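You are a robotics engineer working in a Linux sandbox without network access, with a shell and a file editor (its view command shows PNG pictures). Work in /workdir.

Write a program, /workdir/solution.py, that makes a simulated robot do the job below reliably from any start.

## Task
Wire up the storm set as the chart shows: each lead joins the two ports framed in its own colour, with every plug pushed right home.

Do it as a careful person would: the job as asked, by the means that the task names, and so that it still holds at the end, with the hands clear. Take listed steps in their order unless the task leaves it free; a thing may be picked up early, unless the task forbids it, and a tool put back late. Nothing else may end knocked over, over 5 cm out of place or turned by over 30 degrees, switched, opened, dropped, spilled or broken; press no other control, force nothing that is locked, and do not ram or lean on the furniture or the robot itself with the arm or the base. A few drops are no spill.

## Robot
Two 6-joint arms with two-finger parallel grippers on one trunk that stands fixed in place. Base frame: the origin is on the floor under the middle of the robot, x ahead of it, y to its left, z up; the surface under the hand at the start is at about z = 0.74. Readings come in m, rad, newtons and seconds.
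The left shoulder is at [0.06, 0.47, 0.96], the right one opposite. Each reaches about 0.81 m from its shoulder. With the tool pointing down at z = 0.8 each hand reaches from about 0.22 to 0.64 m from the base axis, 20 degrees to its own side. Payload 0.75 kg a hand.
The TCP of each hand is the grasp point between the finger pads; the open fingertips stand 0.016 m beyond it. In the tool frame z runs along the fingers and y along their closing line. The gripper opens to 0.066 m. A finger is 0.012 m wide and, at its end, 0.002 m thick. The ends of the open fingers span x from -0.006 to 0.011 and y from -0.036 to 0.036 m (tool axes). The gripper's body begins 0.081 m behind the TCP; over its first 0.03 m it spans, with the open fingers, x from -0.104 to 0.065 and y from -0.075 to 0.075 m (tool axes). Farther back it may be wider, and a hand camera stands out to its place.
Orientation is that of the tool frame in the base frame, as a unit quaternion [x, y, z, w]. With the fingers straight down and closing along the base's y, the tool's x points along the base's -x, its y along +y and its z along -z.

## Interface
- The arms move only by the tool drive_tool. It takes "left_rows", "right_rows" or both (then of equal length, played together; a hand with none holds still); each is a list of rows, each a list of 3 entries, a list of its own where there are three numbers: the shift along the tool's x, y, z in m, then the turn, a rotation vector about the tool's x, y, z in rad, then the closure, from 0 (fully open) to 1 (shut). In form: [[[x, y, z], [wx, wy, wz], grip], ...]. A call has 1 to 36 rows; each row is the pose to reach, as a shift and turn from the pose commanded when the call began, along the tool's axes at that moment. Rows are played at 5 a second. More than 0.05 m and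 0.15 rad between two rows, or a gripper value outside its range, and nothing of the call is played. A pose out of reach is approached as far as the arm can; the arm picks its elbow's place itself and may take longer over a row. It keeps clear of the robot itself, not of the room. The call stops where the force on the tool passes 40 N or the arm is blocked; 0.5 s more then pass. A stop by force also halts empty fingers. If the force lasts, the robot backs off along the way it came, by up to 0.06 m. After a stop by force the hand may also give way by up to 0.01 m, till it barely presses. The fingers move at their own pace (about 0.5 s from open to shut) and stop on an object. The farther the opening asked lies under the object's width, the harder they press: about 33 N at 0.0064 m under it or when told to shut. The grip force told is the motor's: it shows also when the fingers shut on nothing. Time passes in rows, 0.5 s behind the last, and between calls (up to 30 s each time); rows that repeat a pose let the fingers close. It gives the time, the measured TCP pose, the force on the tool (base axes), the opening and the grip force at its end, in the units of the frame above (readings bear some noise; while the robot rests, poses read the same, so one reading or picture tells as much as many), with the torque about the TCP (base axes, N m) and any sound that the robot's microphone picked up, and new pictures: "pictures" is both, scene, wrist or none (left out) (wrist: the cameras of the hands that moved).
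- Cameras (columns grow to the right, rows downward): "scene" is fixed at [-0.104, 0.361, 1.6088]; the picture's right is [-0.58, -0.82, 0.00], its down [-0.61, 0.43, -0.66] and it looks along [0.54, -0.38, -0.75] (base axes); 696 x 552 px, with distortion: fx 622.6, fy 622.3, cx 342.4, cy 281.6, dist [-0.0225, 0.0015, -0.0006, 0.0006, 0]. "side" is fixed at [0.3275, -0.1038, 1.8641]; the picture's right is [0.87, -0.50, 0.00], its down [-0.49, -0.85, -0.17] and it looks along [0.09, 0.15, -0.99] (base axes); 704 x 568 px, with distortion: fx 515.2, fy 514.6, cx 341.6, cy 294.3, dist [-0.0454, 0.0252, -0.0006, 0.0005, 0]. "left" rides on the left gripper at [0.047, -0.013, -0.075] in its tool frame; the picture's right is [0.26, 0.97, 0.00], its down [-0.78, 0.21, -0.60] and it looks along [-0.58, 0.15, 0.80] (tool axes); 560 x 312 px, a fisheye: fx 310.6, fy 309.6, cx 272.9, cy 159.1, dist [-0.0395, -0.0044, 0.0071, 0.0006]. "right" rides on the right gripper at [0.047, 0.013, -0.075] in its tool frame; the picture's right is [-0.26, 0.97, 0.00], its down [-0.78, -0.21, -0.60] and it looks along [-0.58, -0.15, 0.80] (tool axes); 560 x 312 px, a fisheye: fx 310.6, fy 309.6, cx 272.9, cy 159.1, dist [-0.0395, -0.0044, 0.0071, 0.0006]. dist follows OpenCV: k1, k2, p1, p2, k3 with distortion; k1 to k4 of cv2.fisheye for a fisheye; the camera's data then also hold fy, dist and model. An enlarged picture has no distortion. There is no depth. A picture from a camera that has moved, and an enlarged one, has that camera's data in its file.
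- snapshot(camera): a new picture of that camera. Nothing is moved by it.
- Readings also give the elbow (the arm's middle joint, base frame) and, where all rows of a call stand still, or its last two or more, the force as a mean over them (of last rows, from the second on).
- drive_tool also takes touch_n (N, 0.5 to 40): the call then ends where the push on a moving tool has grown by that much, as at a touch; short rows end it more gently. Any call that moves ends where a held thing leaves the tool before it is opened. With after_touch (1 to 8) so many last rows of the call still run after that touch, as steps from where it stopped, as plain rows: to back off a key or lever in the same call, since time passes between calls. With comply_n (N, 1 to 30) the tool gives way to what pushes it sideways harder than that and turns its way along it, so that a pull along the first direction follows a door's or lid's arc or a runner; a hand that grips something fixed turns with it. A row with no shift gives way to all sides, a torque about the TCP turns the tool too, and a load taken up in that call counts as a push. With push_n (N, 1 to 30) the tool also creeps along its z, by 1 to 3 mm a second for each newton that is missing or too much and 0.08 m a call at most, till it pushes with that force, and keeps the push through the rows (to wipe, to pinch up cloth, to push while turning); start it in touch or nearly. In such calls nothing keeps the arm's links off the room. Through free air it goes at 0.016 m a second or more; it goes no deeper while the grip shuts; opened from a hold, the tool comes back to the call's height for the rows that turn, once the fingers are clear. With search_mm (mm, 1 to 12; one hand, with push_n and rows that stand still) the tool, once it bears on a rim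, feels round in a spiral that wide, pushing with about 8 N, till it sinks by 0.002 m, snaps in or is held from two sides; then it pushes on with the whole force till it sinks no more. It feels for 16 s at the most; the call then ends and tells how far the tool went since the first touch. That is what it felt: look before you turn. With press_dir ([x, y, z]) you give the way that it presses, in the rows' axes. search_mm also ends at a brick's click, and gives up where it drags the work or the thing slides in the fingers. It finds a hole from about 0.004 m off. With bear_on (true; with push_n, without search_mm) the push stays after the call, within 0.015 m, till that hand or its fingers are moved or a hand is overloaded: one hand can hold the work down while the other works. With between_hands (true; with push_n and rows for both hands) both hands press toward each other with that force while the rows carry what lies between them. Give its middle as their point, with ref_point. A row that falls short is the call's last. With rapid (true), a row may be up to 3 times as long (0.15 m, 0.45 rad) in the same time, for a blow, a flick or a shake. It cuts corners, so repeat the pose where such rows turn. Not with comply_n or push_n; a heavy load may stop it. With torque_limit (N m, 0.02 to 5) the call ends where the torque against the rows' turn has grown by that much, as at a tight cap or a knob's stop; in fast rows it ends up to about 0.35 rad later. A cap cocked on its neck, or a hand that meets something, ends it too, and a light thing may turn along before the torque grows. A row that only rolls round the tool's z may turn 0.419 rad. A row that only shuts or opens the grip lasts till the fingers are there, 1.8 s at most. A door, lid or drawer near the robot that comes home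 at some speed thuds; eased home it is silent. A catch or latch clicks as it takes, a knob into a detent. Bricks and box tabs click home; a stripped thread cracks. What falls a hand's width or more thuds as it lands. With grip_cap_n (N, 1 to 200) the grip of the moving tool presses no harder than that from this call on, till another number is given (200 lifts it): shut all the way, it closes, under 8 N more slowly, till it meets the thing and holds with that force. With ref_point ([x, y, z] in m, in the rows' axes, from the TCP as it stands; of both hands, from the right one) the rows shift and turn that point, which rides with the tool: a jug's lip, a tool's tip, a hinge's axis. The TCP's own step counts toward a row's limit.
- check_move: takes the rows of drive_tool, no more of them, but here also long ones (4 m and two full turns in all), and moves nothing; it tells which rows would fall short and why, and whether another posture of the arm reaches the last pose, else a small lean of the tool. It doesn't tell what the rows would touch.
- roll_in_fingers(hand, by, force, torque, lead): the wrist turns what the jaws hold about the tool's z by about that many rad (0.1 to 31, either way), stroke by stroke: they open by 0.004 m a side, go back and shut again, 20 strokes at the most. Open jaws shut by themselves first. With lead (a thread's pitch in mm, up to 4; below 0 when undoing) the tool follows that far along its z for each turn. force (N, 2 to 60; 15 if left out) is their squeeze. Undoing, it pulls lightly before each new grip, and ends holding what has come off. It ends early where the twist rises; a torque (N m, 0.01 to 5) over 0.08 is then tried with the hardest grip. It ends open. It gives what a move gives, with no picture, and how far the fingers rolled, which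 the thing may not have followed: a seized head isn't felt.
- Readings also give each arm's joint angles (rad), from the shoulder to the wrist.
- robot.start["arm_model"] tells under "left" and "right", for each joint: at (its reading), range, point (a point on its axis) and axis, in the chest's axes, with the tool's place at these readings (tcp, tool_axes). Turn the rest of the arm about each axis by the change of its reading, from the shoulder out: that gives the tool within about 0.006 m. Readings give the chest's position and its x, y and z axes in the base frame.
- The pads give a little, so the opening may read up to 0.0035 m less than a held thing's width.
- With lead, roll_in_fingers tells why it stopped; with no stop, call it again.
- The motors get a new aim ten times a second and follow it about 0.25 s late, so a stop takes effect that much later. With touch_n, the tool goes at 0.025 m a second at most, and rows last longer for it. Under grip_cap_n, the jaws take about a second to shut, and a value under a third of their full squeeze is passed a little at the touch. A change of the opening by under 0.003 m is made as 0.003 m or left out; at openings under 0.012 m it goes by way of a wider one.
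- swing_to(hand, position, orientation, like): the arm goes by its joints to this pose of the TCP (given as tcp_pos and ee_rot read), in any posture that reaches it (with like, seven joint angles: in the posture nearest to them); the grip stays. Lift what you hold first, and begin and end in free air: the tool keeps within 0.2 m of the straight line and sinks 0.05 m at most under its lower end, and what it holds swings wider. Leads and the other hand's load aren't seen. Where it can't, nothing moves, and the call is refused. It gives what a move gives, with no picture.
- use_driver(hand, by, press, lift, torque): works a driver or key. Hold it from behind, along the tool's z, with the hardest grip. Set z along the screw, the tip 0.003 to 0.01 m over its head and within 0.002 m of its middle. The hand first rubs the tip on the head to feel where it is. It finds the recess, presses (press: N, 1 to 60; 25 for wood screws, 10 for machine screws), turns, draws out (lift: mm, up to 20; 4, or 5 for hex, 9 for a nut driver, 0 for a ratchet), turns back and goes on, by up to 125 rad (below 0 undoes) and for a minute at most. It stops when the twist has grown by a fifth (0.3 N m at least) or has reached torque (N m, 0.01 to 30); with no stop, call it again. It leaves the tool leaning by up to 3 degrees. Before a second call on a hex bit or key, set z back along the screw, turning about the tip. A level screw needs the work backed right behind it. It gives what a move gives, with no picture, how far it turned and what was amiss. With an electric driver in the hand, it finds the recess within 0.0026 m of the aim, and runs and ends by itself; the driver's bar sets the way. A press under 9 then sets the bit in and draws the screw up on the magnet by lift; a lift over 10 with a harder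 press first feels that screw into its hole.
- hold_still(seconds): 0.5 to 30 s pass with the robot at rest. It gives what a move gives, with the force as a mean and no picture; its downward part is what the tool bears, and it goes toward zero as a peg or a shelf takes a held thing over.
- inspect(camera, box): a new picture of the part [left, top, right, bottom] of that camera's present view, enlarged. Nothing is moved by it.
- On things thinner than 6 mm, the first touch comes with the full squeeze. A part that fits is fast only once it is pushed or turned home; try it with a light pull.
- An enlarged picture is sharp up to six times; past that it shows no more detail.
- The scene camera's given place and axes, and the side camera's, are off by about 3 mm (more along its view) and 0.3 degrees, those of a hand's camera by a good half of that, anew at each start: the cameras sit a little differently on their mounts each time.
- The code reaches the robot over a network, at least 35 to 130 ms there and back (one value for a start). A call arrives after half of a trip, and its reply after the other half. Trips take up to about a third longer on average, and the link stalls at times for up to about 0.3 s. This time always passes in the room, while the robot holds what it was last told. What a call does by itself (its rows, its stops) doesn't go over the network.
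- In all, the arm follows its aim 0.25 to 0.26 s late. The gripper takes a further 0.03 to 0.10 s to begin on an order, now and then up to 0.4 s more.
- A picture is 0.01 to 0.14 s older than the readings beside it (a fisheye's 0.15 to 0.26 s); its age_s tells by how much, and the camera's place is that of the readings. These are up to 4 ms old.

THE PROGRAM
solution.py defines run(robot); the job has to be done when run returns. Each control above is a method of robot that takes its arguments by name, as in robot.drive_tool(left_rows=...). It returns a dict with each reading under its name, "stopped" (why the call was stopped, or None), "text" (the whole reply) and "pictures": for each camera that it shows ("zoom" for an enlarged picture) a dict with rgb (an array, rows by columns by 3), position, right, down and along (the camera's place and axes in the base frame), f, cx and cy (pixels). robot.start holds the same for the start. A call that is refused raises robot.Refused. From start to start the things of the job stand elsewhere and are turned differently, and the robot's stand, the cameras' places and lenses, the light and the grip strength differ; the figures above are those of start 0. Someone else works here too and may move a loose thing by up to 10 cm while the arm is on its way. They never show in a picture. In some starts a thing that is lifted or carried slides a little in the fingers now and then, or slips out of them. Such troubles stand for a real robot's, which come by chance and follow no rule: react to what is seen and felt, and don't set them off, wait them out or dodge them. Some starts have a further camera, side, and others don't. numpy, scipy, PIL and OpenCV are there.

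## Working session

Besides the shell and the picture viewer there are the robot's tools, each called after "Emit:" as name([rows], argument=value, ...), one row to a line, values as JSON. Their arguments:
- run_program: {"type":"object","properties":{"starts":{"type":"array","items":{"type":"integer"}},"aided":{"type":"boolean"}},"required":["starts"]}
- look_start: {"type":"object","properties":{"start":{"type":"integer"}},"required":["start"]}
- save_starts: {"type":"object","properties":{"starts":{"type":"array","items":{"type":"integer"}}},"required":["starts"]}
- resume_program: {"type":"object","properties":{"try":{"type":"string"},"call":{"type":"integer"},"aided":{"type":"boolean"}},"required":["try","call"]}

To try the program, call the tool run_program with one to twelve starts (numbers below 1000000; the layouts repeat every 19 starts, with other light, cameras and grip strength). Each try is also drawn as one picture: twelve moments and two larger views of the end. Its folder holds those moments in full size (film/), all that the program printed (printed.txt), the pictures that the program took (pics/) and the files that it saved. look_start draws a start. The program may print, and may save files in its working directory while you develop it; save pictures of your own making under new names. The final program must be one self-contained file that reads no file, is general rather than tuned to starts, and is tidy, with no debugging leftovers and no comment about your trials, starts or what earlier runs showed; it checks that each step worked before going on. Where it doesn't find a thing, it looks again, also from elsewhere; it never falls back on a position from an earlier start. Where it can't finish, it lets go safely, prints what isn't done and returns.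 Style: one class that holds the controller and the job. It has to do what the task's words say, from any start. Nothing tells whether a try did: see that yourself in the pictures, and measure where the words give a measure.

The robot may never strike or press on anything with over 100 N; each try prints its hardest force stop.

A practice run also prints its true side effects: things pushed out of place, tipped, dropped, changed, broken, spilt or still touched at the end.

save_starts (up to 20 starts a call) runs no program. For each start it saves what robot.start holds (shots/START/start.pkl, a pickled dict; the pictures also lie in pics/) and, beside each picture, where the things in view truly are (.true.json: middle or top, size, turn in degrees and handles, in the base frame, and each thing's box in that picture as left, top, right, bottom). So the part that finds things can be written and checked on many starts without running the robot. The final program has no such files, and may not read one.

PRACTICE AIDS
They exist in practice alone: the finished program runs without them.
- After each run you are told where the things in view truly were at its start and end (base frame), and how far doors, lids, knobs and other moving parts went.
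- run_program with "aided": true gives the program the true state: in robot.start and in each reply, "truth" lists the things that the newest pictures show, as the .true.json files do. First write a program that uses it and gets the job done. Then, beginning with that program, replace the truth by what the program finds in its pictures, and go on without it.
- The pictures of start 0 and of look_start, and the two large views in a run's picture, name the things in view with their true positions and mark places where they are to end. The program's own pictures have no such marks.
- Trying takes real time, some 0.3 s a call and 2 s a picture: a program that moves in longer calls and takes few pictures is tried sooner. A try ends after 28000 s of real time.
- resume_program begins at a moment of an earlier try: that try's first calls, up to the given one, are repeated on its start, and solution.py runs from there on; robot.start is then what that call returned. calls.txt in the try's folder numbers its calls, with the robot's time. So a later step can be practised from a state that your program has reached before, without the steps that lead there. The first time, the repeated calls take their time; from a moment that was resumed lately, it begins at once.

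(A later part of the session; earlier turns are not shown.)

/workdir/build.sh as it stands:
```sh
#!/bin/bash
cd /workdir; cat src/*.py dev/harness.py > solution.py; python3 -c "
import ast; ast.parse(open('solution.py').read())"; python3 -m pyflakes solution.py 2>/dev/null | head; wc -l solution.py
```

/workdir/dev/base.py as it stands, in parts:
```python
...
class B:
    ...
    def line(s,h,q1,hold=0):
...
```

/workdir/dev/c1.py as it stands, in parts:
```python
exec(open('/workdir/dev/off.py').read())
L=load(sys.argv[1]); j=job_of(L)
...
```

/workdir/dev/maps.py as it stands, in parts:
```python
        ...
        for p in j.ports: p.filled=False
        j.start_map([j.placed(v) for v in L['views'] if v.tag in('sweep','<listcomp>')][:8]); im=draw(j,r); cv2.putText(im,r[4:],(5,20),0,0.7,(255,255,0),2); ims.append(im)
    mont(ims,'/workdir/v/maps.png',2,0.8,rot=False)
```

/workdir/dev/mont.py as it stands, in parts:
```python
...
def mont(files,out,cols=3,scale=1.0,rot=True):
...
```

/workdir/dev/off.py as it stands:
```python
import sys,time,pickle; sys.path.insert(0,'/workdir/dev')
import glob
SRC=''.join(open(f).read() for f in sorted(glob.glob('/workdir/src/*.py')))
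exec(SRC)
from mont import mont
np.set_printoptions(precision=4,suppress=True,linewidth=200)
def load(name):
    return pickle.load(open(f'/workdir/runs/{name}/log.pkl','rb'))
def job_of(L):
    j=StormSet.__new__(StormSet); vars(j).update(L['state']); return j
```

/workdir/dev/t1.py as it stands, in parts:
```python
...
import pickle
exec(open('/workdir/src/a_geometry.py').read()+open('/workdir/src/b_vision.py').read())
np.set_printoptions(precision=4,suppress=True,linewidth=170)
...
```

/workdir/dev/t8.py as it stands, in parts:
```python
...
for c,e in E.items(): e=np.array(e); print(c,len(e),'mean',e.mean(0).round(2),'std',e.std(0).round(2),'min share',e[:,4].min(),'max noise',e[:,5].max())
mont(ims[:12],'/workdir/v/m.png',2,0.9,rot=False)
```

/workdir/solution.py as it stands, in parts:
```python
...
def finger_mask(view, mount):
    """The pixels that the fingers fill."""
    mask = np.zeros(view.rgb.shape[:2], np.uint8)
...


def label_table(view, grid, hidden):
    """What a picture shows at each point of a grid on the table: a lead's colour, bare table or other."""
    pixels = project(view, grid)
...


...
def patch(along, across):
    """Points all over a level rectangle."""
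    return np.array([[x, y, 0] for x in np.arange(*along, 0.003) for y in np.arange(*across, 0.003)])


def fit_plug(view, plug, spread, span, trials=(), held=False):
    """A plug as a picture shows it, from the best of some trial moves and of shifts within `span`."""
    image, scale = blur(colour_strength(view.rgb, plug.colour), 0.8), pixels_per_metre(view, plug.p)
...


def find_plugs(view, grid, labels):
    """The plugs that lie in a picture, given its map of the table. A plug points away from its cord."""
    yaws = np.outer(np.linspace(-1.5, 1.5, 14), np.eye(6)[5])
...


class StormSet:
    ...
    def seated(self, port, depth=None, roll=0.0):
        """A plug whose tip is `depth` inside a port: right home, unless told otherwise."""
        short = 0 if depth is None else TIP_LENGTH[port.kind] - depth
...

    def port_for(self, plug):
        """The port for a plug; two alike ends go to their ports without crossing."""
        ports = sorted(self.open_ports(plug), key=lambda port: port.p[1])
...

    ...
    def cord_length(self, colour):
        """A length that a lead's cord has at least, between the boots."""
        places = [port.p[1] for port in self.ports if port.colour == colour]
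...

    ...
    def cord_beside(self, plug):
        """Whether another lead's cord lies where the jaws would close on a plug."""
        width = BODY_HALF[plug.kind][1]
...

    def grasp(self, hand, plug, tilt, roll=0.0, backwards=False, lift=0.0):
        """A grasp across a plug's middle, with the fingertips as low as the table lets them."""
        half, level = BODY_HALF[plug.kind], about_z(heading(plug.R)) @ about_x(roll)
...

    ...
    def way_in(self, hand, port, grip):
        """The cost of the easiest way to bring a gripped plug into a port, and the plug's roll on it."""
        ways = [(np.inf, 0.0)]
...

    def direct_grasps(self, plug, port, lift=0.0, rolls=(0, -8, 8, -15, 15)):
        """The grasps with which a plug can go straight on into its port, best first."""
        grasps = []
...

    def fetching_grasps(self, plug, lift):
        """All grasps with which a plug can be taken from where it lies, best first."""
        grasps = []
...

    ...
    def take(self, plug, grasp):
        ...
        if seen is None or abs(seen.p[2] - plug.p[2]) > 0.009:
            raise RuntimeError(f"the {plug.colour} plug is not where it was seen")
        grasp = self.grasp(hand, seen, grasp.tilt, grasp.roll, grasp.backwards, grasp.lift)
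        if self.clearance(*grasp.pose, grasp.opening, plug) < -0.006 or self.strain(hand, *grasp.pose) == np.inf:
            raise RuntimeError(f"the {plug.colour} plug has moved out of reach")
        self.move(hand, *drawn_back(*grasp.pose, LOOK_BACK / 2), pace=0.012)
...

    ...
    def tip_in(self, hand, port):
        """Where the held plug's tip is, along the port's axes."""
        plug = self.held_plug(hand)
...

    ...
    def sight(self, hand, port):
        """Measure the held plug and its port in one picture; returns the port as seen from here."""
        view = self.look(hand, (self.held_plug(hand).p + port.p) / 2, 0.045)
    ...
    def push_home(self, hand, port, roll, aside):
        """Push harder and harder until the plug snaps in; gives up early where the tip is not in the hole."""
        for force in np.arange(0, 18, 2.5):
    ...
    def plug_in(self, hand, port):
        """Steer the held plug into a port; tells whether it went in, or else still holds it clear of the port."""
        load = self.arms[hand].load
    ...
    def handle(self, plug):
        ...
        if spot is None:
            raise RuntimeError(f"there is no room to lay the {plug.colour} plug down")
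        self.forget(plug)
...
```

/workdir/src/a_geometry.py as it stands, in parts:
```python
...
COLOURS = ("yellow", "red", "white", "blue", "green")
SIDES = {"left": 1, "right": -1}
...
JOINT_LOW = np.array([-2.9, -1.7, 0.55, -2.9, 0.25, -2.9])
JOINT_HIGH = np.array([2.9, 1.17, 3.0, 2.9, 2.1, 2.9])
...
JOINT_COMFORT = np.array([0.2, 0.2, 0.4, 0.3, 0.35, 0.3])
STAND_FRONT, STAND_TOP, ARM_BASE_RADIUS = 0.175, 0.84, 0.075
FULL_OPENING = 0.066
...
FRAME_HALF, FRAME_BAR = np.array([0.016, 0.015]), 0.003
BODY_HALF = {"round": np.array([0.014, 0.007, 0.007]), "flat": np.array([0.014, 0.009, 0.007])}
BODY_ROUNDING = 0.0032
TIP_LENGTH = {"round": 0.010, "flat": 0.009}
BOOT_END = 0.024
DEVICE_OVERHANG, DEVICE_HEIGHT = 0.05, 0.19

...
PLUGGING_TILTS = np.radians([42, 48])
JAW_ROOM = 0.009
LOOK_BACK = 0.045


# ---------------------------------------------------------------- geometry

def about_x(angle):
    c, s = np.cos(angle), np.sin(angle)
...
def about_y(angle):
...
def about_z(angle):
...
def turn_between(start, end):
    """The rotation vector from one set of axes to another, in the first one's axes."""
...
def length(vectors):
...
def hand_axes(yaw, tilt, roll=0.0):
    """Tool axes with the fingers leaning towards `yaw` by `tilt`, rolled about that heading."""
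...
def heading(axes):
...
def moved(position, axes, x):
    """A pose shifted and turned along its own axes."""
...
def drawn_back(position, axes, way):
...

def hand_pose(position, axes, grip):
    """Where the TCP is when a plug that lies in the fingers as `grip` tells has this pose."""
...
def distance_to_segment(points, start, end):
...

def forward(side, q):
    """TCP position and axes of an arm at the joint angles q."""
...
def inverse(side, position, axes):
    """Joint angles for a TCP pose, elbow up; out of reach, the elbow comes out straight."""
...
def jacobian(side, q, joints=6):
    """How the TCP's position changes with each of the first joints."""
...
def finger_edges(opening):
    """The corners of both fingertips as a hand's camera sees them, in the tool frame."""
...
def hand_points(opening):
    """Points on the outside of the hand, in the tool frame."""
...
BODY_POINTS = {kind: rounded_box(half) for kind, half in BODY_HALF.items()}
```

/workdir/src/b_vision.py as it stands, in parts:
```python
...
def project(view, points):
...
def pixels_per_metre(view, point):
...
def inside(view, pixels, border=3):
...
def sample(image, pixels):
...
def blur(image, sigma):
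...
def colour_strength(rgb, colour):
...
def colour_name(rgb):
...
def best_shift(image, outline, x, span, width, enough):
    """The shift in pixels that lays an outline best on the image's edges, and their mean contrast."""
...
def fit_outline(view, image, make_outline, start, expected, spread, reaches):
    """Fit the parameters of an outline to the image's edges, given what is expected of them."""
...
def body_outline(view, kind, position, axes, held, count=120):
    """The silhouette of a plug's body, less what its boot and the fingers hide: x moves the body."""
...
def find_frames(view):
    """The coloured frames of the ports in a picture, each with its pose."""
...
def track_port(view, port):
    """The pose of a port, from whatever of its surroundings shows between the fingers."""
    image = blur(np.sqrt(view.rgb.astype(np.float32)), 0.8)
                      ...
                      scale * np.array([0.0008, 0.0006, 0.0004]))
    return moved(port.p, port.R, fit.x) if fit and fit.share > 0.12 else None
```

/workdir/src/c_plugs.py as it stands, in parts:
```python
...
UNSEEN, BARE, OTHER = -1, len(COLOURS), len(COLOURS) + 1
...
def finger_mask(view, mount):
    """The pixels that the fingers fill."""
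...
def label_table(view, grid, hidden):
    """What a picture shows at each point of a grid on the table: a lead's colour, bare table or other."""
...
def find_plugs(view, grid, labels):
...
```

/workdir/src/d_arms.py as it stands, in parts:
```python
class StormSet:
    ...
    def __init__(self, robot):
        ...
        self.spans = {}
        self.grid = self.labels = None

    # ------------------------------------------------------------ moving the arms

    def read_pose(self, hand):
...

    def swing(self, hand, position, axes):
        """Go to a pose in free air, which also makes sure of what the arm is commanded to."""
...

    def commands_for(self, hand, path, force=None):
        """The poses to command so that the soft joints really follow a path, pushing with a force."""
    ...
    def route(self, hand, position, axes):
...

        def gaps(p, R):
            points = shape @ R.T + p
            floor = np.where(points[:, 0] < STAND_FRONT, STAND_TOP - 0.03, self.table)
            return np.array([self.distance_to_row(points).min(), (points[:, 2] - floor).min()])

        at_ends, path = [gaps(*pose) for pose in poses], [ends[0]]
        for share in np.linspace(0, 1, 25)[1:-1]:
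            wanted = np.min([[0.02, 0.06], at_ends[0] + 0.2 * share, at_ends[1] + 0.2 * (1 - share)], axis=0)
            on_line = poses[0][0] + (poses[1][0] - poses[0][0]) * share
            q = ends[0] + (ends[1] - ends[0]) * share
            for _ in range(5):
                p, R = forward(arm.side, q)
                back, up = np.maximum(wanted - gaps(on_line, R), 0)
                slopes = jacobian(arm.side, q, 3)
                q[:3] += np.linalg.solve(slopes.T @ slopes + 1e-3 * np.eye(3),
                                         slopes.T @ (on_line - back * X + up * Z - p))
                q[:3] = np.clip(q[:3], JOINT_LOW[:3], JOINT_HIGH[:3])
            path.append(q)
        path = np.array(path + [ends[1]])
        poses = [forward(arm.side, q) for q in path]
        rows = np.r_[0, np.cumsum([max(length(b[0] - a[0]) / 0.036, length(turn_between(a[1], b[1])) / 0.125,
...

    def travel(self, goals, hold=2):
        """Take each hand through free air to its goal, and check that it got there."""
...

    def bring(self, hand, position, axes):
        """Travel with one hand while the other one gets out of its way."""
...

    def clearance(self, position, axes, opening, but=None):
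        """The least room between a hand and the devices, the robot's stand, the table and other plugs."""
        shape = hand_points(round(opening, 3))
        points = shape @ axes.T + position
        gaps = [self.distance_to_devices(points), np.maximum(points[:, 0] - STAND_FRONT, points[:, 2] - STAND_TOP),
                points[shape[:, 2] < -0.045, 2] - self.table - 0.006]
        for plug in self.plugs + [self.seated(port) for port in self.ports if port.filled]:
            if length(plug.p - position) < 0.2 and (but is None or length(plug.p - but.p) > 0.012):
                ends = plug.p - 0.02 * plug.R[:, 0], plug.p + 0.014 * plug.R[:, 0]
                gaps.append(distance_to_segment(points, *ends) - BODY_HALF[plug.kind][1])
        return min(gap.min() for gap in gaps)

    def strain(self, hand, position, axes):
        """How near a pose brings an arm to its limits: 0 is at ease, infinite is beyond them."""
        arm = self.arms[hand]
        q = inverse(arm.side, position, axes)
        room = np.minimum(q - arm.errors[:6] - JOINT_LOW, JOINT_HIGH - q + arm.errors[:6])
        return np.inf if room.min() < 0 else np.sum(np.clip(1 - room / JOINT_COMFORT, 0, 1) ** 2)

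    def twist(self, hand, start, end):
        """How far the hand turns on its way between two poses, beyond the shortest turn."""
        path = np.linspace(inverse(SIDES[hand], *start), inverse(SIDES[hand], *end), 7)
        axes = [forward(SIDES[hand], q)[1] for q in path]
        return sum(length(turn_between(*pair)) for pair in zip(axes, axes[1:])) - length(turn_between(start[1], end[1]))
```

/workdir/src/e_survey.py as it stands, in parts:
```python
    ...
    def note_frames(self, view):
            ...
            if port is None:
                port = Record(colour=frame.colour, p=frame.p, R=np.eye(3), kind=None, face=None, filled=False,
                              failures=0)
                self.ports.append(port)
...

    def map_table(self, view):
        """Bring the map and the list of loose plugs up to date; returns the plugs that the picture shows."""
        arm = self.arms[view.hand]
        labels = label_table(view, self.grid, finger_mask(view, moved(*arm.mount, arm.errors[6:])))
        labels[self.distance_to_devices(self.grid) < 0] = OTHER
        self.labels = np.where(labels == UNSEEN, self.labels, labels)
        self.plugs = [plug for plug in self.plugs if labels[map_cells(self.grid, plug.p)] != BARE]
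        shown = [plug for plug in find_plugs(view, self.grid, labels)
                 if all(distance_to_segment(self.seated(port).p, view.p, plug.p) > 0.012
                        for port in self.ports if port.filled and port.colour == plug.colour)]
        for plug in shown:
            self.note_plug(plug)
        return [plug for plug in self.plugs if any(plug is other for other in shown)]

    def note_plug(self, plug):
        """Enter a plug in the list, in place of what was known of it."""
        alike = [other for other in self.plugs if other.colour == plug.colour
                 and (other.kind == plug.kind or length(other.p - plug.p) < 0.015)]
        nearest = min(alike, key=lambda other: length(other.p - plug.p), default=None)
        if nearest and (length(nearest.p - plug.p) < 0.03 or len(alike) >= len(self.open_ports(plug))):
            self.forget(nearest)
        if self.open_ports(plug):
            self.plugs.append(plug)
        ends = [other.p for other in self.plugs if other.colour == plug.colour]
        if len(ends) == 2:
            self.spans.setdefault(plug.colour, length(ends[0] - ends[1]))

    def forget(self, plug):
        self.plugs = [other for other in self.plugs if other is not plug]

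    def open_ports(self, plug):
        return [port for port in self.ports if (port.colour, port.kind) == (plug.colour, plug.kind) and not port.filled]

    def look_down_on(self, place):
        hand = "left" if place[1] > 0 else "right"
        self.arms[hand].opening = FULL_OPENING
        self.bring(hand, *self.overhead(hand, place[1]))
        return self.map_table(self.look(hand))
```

```bash
cd /workdir; cat > dev/c2.py <<'EOF'
# finder on overhead views of full runs, against truth
exec(open('/workdir/dev/off.py').read())
import copy
ims=[]; n=0; bad=0; miss=0
for r in sys.argv[1:]:
    L=load(r); j=job_of(L); last={}
    for v in L['views']:
        if v.tag not in('sweep','look_down_on','<listcomp>') or v.target or not v.truth: continue
        v=j.placed(v); arm=j.arms[v.hand]; fm=finger_mask(v,moved(*arm.mount,arm.errors[6:]))
        T=[t for t in v.truth if 'plug' in t['name']]
        key=(v.hand,round(v.p[1],2),str([(t['centre'],t['yaw']) for t in T if t['centre'][2]<0.775]))
        if key in last: continue
        last[key]=1
        lab=label_table(v,j.grid,fm); lab[j.distance_to_devices(j.grid)<0]=OTHER
        found=find_plugs(v,j.grid,lab); used=set()
        def crop(p,text,pl=None):
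            c=project(v,np.array(p)); im=v.rgb.copy()
            if pl: cv2.polylines(im,[cv2.convexHull(project(v,BODY_POINTS[pl.kind]@pl.R.T+pl.p).astype(np.int32))],True,(255,0,255),1); cv2.line(im,*[tuple(project(v,pl.p+k*pl.R[:,0]).astype(int).tolist()) for k in(0.014,0.03)],(255,0,255))
            im=cv2.getRectSubPix(im,(110,110),tuple(c.tolist())); im=cv2.resize(im[::-1,::-1],(220,220),interpolation=cv2.INTER_CUBIC); cv2.putText(im,text,(2,14),0,0.45,(255,255,0),1); ims.append(im)
        for t in T:
            c=np.array(t['centre']); px=project(v,c+np.array([[0,0,0],[.02,0,0],[-.02,0,0],[0,.03,0],[0,-.03,0]]))
            near=[p for p in found if length(p.p[:2]-c[:2])<0.03 and t['name'].startswith(p.colour)]
            for p in near: used.add(id(p))
            if c[2]>0.775 or not inside(v,px).all() or sample(fm,px[None]).any(): continue
            n+=1; tag='%s:%d %s'%(r[-2:],v.call,t['name'][0]+t['name'].split()[1][0])
            if not near: miss+=1; crop(c,tag+' miss z%.0f t%d'%(c[2]*1e3,t['tilt'])); continue
            p=near[0]; dy=(np.degrees(heading(p.R))-t['yaw']-90+180)%360-180
            if p.kind not in t['name'] or abs(dy)>12: bad+=1; crop(c,tag+' %s %d'%(p.kind,dy),p)
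        for p in found:
            if id(p) not in used and not any(q.colour==p.colour and distance_to_segment(j.seated(q).p,v.p,p.p)<0.012 for q in j.ports): crop(p.p,'%s:%d ghost %s q%.2f'%(r[-2:],v.call,p.colour,p.quality),p)
print(n,'miss',miss,'bad',bad,len(ims))
mont(ims[:42],'/workdir/v/m.png',7,0.9,rot=False)
EOF
time python3 dev/c2.py 012_start0 012_start1 012_start5 012_start8
```

```text
294 miss 9 bad 22 32
real	0m45.080s
user	0m45.855s
sys	0m0.780s
```

View /workdir/v/m.png

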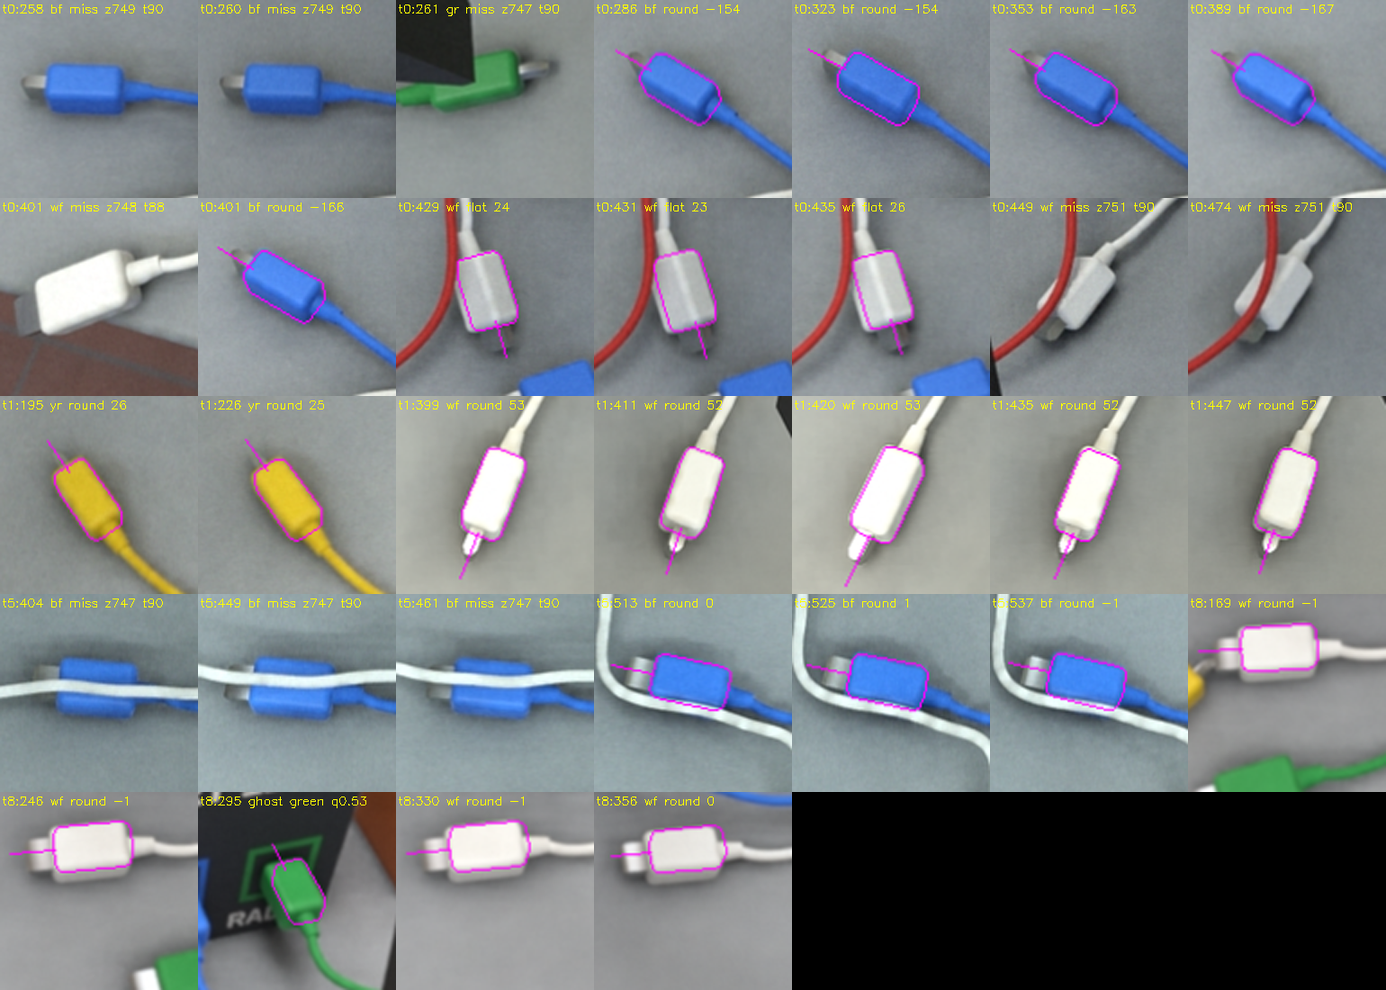

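```bash
cd /workdir; cp -r src src_012; python3 - <<'EOF'
exec(open('/workdir/dev/off.py').read())
L=load('012_start5'); e=[e for e in L['log'] if e['call'][0]=='inspect'][5]; print(list(e)); print(e['text'][:300])
e=[e for e in L['log'] if e['call'][0]=='swing_to'][1]; print(list(e))
print([e['text'].split('heard')[1][:60] for e in L['log'] if e.get('heard')][:3])
EOF
cat > src/c_plugs.py <<'EOF'


# ---------------------------------------------------------------- plugs

UNSEEN, BARE, OTHER = -1, len(COLOURS), len(COLOURS) + 1
MAP_PITCH = 0.0015


def finger_mask(view, mount):
    """The pixels that the fingers fill."""
    mask = np.zeros(view.rgb.shape[:2], np.uint8)
    for a, b, c, d in project(Record(p=mount[0], R=mount[1], f=view.f, c=view.c), finger_edges(view.opening)):
        cv2.fillConvexPoly(mask, np.array([b + 12 * (a - b), b, c, c + 12 * (d - c)], np.int32), 1)
    return cv2.dilate(mask, np.ones((15, 15), np.uint8))


def label_table(view, grid, hidden):
    """What a picture shows at each point of a grid on the table: a lead's colour, bare table or other."""
    pixels = project(view, grid)
    seen = inside(view, pixels) & (sample(hidden, pixels) == 0)
    if seen.sum() < 1000:
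        return np.full(seen.shape, UNSEEN)
    rgb = sample(view.rgb, pixels) + np.float32(1)
    greys = rgb[seen & (rgb.min(-1) > 0.7 * rgb.max(-1)) & (rgb.min(-1) > 60)]
    rgb /= np.median(greys, 0) if len(greys) else 150
    r, g, b = np.moveaxis(rgb, -1, 0)
    brightness, grey = rgb.mean(-1), rgb.min(-1) > 0.82 * rgb.max(-1)
    bare = seen & grey & (brightness > 0.6)
    for _ in range(2):
        weight = bare.astype(np.float32)
        around = blur(brightness * weight, 0.014 / MAP_PITCH) / (blur(weight, 0.014 / MAP_PITCH) + 1e-6)
        white = grey & (brightness > 1.1 * around) & (brightness > 0.85)
        bare &= ~white
    masks = {"yellow": (b < 0.62 * g) & (g > 0.72 * r) & (g < 1.1 * r), "red": np.maximum(g, b) < 0.58 * r,
             "white": white, "blue": (r < 0.68 * b) & (g < 0.9 * b), "green": (r < 0.72 * g) & (b < 0.85 * g)}
    return np.select([~seen] + [masks[colour] for colour in COLOURS] + [bare], [UNSEEN, *range(BARE + 1)], OTHER)


def lead_mask(labels, colour):
    """The cells of a map that a lead fills, including those where another cord crosses it."""
    own = (labels == COLOURS.index(colour)).astype(np.uint8)
    narrow, wide = (cv2.morphologyEx(own, cv2.MORPH_CLOSE, np.ones((size, size))) for size in (3, 7))
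    return np.where(labels == BARE, narrow, wide)


def map_cells(grid, points):
    cells = np.rint((points[..., :2] - grid[0, 0, :2]) / MAP_PITCH).astype(int)
    return tuple(np.moveaxis(np.clip(cells, 0, np.array(grid.shape[:2]) - 1), -1, 0))


@lru_cache
def patch(back, front, right, left):
    """Points all over a level rectangle."""
    return np.array([[x, y, 0] for x in np.arange(back, front, 0.003) for y in np.arange(right, left, 0.003)])


def fit_plug(view, plug, spread, span, trials=(), held=False):
    """A plug as a picture shows it, from the best of some trial moves and of shifts within `span`."""
    image, scale = blur(colour_strength(view.rgb, plug.colour), 0.8), pixels_per_metre(view, plug.p)
    make = body_outline(view, plug.kind, plug.p, plug.R, held)
    trials = [np.zeros(6), *np.array(trials, float)]
    shifts, contrasts = zip(*[best_shift(image, make(x), x, span * scale, 0.001 * scale, 25) for x in trials])
    best = np.argmax(contrasts)
    start = trials[best] + np.r_[plug.R.T @ view.R[:, :2] @ shifts[best] / scale, 0, 0, 0]
    fit = fit_outline(view, image, make, start, np.zeros(6), spread, scale * np.geomspace(0.002, 0.0006, 5))
    if fit is None or fit.share < 0.5:
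        return None
    p, R = moved(plug.p, plug.R, fit.x)
    return altered(plug, p=p, R=R, quality=fit.share - fit.noise / scale / 0.001)


def quality(fit):
    return fit.quality if fit else 0.0


def find_plugs(view, grid, labels):
    """The plugs that lie in a picture, given its map of the table. A plug points away from its cord."""
    fan = np.array([[[-way, (way - 0.014) * aside, 0] for aside in np.linspace(-0.9, 0.9, 21)]
                    for way in np.linspace(0.018, 0.042, 9)])
    plugs = []
    for colour in COLOURS:
        mask = lead_mask(labels, colour)
        thick = cv2.distanceTransform(mask, cv2.DIST_L2, 5) * MAP_PITCH > 0.0055
        _, _, sizes, centres = cv2.connectedComponentsWithStats(thick.astype(np.uint8))
        for area, (column, row) in zip(sizes[1:, cv2.CC_STAT_AREA] * MAP_PITCH ** 2, centres[1:]):
            if not 10e-6 < area < 800e-6:
                continue
            fits = []
            for kind, axes in (("round", np.eye(3)), ("flat", np.eye(3)), ("flat", about_x(np.pi / 2))):
                upright = np.r_[0, 0, 0, axes[2]]
                spread = np.r_[abs(axes.T @ [0.004, 0.004, 0.0015]), 0.03, 0.03, 0.03] + 3 * upright
                guess = Record(colour=colour, kind=kind, p=grid[round(row), round(column)], R=axes)
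                fits.append(fit_plug(view, guess, spread, 0.003, np.outer(np.linspace(-1.5, 1.5, 14), upright)))
            plug = max(fits, key=quality)
            if quality(plug) < 0.4:
                continue
            both_ways = [about_z(heading(plug.R) + half) for half in (0, np.pi)]
            cords = [mask[map_cells(grid, plug.p + fan @ R.T)].any(1).mean() for R in both_ways]
            if np.ptp(cords) > 0.2:
                plugs.append(altered(plug, R=both_ways[np.argmax(cords)], flatness=quality(fits[1]) - quality(fits[0])))
    return sorted(plugs, key=quality, reverse=True)
EOF
python3 - <<'EOF'
s=open('/workdir/src/a_geometry.py').read()
s=s.replace('''def about_x(angle):''','''def altered(record, **changes):
    return Record(**{**vars(record), **changes})


def about_x(angle):''',1)
open('/workdir/src/a_geometry.py','w').write(s)
s=open('/workdir/dev/c2.py').read()
s=s.replace("if p.kind not in t['name'] or abs(dy)>12:","FL.setdefault((r,t['name']),[]).append(round(p.flatness,2))\n            if abs(dy)>12 and t['foot_top_z'][1]-t['foot_top_z'][0]<0.016:").replace("ims=[]; n=0","FL={}; ims=[]; n=0")
s+='''
for r in sys.argv[1:]:
    print(r,' '.join('%s %.2f/%.2f'%(c[0],max(FL.get((r,c+' flat plug'),[-9])[:3]),max(FL.get((r,c+' round plug'),[-9]))) for c in('white','blue','green')))
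'''
s=s.replace("<0.012 for q in j.ports","<0.02 for q in j.ports").replace("j=job_of(L); last={}","j=job_of(L); last={}\n    if getattr(j,'grid',None) is None: j.plugs=[]; j.spans={}; j.start_map([])")
open('/workdir/dev/c2.py','w').write(s)
EOF
time python3 dev/c2.py 012_start0 012_start1 012_start5 012_start8 $(cd runs; ls -d 011_* 010_start2 010_start7)
```

```text
['call', 'stopped', 'text', '1.46 times; it has an f, cx and cy of its own', 'truth']
1.46 times; it has an f, cx and cy of its own
['call', 'stopped', 'text', 'time_s', 'left_tcp_pos', 'left_ee_rot', 'left_contact_force', 'left_torque', 'left_gripper_width', 'left_gripper_force', 'left_joint angles', 'left_elbow', 'right_tcp_pos', 'right_ee_rot', 'right_contact_force', 'right_torque', 'right_gripper_width', 'right_gripper_force', 'right_joint angles', 'right_elbow', 'chest position', 'chest axes', 'truth']
[': snap', ': snap', ': snap']
440 miss 1 bad 2 3
012_start0 w 0.09/-0.42 b 0.45/-0.86 g 0.55/-0.38
012_start1 w 0.42/-0.34 b 0.40/-0.66 g 0.71/-0.86
012_start5 w 0.69/-0.35 b 0.88/-0.47 g 0.42/-0.46
012_start8 w 0.85/-0.41 b 0.70/-0.44 g 0.71/-0.45
010_start2 w 0.84/-0.38 b 0.71/-0.86 g 0.39/-0.34
010_start7 w 0.39/-0.42 b 0.44/-0.87 g 0.86/-0.86
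011_start1 w 0.39/-0.41 b 0.38/-0.45 g 0.72/-0.86
011_start10 w 0.39/-0.42 b -9.00/-0.87 g 0.45/-0.83
011_start11 w 0.99/-0.41 b 0.71/-0.85 g -9.00/-0.46
011_start12 w 0.40/-0.41 b 0.76/-0.86 g 0.44/-0.48
011_start13 w 0.71/-0.43 b 0.42/-0.86 g 0.71/-9.00
011_start14 w 0.39/-0.43 b 0.40/-0.86 g 0.80/-9.00
011_start17 w 0.20/-0.36 b 0.82/-0.43 g 0.81/-9.00
011_start3 w 0.40/-0.86 b 0.86/-0.87 g 0.69/-0.43
011_start4 w 0.33/-0.44 b 0.40/-0.79 g 0.00/-0.16
011_start6 w 0.40/-0.42 b 0.42/-9.00 g 0.41/-0.40
011_start8 w 0.39/-0.44 b 0.70/-0.85 g 0.88/-0.49
011_start9 w 0.82/-0.31 b 0.39/-9.00 g 0.45/-0.48
real	1m3.825s
user	1m4.471s
sys	0m1.103s
```

View /workdir/v/m.png

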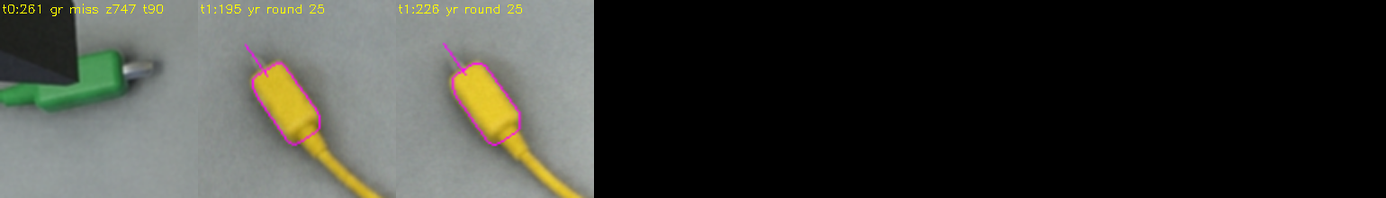

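```bash
cd /workdir; python3 - <<'EOF'
import re
def sub(path, old, new, count=1):
    s=open(path).read(); assert old in s,(path,old[:60]); open(path,'w').write(s.replace(old,new,count))
def between(path, start, end, new):
    s=open(path).read(); i=s.index(start); k=s.index(end,i) if end else len(s); open(path,'w').write(s[:i]+new+s[k:])

A='/workdir/src/a_geometry.py'
sub(A,'STAND_FRONT, STAND_TOP, ARM_BASE_RADIUS = 0.175, 0.84, 0.075','STAND_FRONT, STAND_TOP = 0.175, 0.84')
sub(A,'''BODY_HALF = {"round": np.array([0.014, 0.007, 0.007]), "flat": np.array([0.014, 0.009, 0.007])}''',
'''BODY_HALF = {"round": np.array([0.014, 0.007, 0.007]), "flat": np.array([0.014, 0.009, 0.007]),
             "cord": np.array([0.01, 0.006, 0.004])}''')
sub(A,'''BOOT_END = 0.024
''','''BOOT_END, STIFF_END = 0.024, 0.055
''')
sub(A,'''LOOK_BACK = 0.045
''','''LOOK_BACK = 0.045
HOME_WITHIN = 0.0025
MOST_TRIES = 14
''')
sub(A,'''def hand_pose(position''','''def behind(plug, way):
    return plug.p - way * plug.R[:, 0]


def hand_pose(position''')
sub(A,'''def forward(side, q):''','''def distance_to_stand(points):
    return np.maximum(points[:, 0] - STAND_FRONT, points[:, 2] - STAND_TOP)


def forward(side, q):''')

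D='/workdir/src/d_arms.py'
sub(D,'''        self.grid = self.labels = None
''','''        self.grid = self.labels = None
        self.sounds = []
        self.idle_sweeps = 0
''')
between(D,'    def swing(self','    def commands_for','''    def take_in(self, reply, hands):
        """Note what a move gave. After one that ended early, the hands' commands are only roughly known."""
        self.reading = reply
        self.sounds += [sound for sound in ("snap", "pop") if sound in str(reply.get("heard"))]
        if reply["stopped"] or "out of reach" in reply["text"]:
            for hand in hands:
                self.arms[hand].command, self.arms[hand].adrift = self.read_pose(hand), True
            raise RuntimeError(reply["stopped"] or "a pose was out of reach")

    def swing(self, hand, position, axes):
        """Go to a pose in free air, which also makes sure of what the arm is commanded to."""
        arm = self.arms[hand]
        q = inverse(arm.side, position, axes) - arm.errors[:6]
        p, R = forward(arm.side, q)
        self.take_in(self.robot.swing_to(hand=hand, position=p.tolist(), like=np.insert(q, 2, 0).tolist(),
                                         orientation=Rotation.from_matrix(R).as_quat().tolist()), [hand])
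        arm.command, arm.adrift = (p, R), False

    def play(self, commands, hold=0):
        """Send each hand through its commanded poses, and rest at the last for `hold` rows."""
        count = max(map(len, commands.values())) + hold
        for first in range(0, count, 36):
            rows = {}
            for hand, poses in commands.items():
                arm = self.arms[hand]
                part = [poses[min(i, len(poses) - 1)] for i in range(first, min(first + 36, count))]
                here, axes = arm.command
                rows[hand + "_rows"] = [[(axes.T @ (p - here)).tolist(), turn_between(axes, R).tolist(),
                                         1 - arm.opening / FULL_OPENING] for p, R in part]
            self.take_in(self.robot.drive_tool(**rows), commands)
            for hand, poses in commands.items():
                self.arms[hand].command = poses[min(first + 35, len(poses) - 1)]

''')
between(D,'        def gaps(p, R):','        path = np.array(path + [ends[1]])','''        def gaps(p, R):
            points = shape @ R.T + p
            return np.min([self.distance_to_row(points), points[:, 2] - self.table, distance_to_stand(points)], axis=1)

        at_ends, path = [gaps(*pose) for pose in poses], [ends[0]]
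        for share in np.linspace(0, 1, 25)[1:-1]:
            wanted = np.min([[0.02, 0.06, 0.02], at_ends[0] + 0.2 * share, at_ends[1] + 0.2 * (1 - share)], axis=0)
            on_line = poses[0][0] + (poses[1][0] - poses[0][0]) * share
            q = ends[0] + (ends[1] - ends[0]) * share
            for _ in range(5):
                p, R = forward(arm.side, q)
                back, up, _ = np.maximum(wanted - gaps(on_line, R), 0)
                aim = on_line - back * X + up * Z
                off = max(wanted[2] - gaps(aim, R)[2], 0)
                aim += off * Z + np.clip(gaps(aim, R)[0] - wanted[0], 0, off) * X
                slopes = jacobian(arm.side, q, 3)
                q[:3] += np.linalg.solve(slopes.T @ slopes + 1e-3 * np.eye(3), slopes.T @ (aim - p))
                q[:3] = np.clip(q[:3], JOINT_LOW[:3], JOINT_HIGH[:3])
            path.append(q)
''')
between(D,'    def travel(self','    def bring(','''    def is_at(self, hand, position, axes, within):
        p, R = self.pose(hand)
        return length(p - position) < within and length(turn_between(R, axes)) < within / 0.15

    def travel(self, goals):
        """Take each hand through free air to its goal, and check that it got there."""
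        self.follow({hand: self.route(hand, *goal) for hand, goal in goals.items()}, hold=2)
        for hand, (position, axes) in goals.items():
            if self.arms[hand].adrift or not self.is_at(hand, position, axes, 0.009):
                self.arms[hand].adrift = True
                self.swing(hand, position + 0.012 * Z, axes)
                self.move(hand, position, axes, hold=2)
            if not self.is_at(hand, position, axes, 0.009):
                raise RuntimeError("an arm did not get where it was sent")

''')
between(D,'    def is_at(','    def travel(','''    def is_at(self, hand, position, axes):
        p, R = self.pose(hand)
        return length(p - position) < 0.009 and length(turn_between(R, axes)) < 0.06

''')
s=open(D).read().replace('self.is_at(hand, position, axes, 0.009)','self.is_at(hand, position, axes)'); open(D,'w').write(s)
between(D,'    def clearance(','    def twist(','''    def clearance(self, position, axes, opening, but=None):
        """The least room between a hand and the devices, the robot's stand, the table and other plugs."""
        shape = hand_points(round(opening, 3))
        points = shape @ axes.T + position
        gaps = [self.distance_to_devices(points), distance_to_stand(points),
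                points[shape[:, 2] < -0.045, 2] - self.table - 0.006]
        for plug in self.located() + [self.seated(port) for port in self.ports if port.filled]:
            if length(plug.p - position) < 0.2 and (but is None or length(plug.p - but.p) > 0.012):
                gaps.append(distance_to_segment(points, behind(plug, 0.02), behind(plug, -0.014))
                            - BODY_HALF[plug.kind][1])
        return min(gap.min() for gap in gaps)

    def strain(self, hand, position, axes):
        """How near a pose brings an arm to its limits: 0 is at ease, infinite is beyond them."""
        arm = self.arms[hand]
        q = inverse(arm.side, position, axes) - arm.errors[:6]
        room = np.minimum(q - JOINT_LOW, JOINT_HIGH - q) / JOINT_COMFORT
        if room.min() > 0:
            p, R = forward(arm.side, q)
            room = np.r_[room, (distance_to_stand(hand_points(0.03) @ R.T + p).min() - 0.003) / 0.012]
        return np.inf if room.min() <= 0 else np.sum(np.clip(1 - room, 0, 1) ** 2)

''')

E='/workdir/src/e_survey.py'
sub(E,'''kind=None, face=None, filled=False,
                              failures=0)''','''kind=None, face=None, filled=False,
                              short=0.0, pushes=0)''')
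between(E,'    def map_table(',None,'''    def map_table(self, view):
        """Bring the map and the list of loose plugs up to date; returns the plugs that the picture shows."""
        arm = self.arms[view.hand]
        labels = label_table(view, self.grid, finger_mask(view, moved(*arm.mount, arm.errors[6:])))
        labels[self.distance_to_devices(self.grid) < 0] = OTHER
        self.labels = np.where(labels == UNSEEN, self.labels, labels)
        for plug in self.plugs:
            plug.lost |= labels[map_cells(self.grid, plug.p)] == BARE
        shown = []
        for seen in find_plugs(view, self.grid, labels):
            if all(distance_to_segment(self.seated(port).p, view.p, seen.p) > 0.02
                   for port in self.ports if port.filled and port.colour == seen.colour):
                shown.append(self.note_plug(seen, shown))
        return shown

    def note_plug(self, seen, taken=()):
        """Enter a sighting in the list of loose plugs. Of a lead's two ends, the flatter one is its flat plug."""
        kinds = sorted(port.kind for port in self.open_ports(seen.colour))
        ends = self.loose_ends(seen.colour)
        matches = [end for end in ends if not any(end is other for other in taken)
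                   and (length(end.p - seen.p) < 0.12 or end.lost and len(ends) == len(kinds))]
        plug = min(matches, key=lambda end: length(end.p - seen.p), default=None)
        if plug is None:
            if len(ends) == len(kinds):
                return None
            plug = altered(seen, kind=kinds[0 if seen.flatness > 0 else -1], tries=0, failures=0)
            ends.append(plug)
            self.plugs.append(plug)
        plug.p, plug.R, plug.lost, plug.flatness = seen.p, seen.R, False, max(plug.flatness, seen.flatness)
        if len(ends) == 2:
            self.spans.setdefault(plug.colour, length(ends[0].p - ends[1].p))
            for end, kind in zip(sorted(ends, key=lambda end: -end.flatness), kinds):
                end.kind = kind
        return plug

    def open_ports(self, colour):
        return [port for port in self.ports if port.colour == colour and not port.filled]

    def loose_ends(self, colour):
        return [plug for plug in self.plugs if plug.colour == colour]

    def located(self):
        return [plug for plug in self.plugs if not plug.lost]

    def go_over(self, place):
        """Bring the nearer hand to where it sees a place from above, unless it is about there; returns that hand."""
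        hand = "left" if place[1] > 0 else "right"
        position, axes = self.overhead(hand, place[1])
        if not any(self.is_at(hand, position + aside * Y, axes) for aside in np.linspace(-0.04, 0.04, 17)):
            self.arms[hand].opening = FULL_OPENING
            self.bring(hand, position, axes)
        return hand
''')
EOF
cat > src/f_planning.py <<'EOF'

    # ------------------------------------------------------------ how the leads lie

    def seated(self, port, depth=None, roll=0.0):
        """A plug whose tip is `depth` inside a port: right home, unless told otherwise."""
        short = 0 if depth is None else TIP_LENGTH[port.kind] - depth
        return Record(colour=port.colour, kind=port.kind, R=port.R @ about_x(roll), lost=False, anchored=True,
                      p=behind(port, BODY_HALF[port.kind][0] + short))

    def far_end(self, plug):
        """The other end of a loose plug's lead; if that hasn't been seen yet, where it is likely to be."""
        ends = self.plugs + [self.seated(port) for port in self.ports if port.filled]
        likely = altered(plug, p=behind(plug, 0.3), R=plug.R @ about_z(np.pi), kind=None)
        return next((end for end in ends if end.colour == plug.colour and end is not plug), likely)

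    def port_for(self, plug):
        """The port for a plug; two alike ends go to their ports without crossing."""
        ports = [port for port in self.open_ports(plug.colour) if port.kind == plug.kind]
        return max(ports, key=lambda port: port.p[1] * (plug.p[1] - self.far_end(plug).p[1]))

    def cord_length(self, colour):
        """A length that a lead's cord has at least, between the boots."""
        places = [port.p[1] for port in self.ports if port.colour == colour]
        return max(self.spans.get(colour, 0) - 2 * BOOT_END, np.ptp(places) + 0.02)

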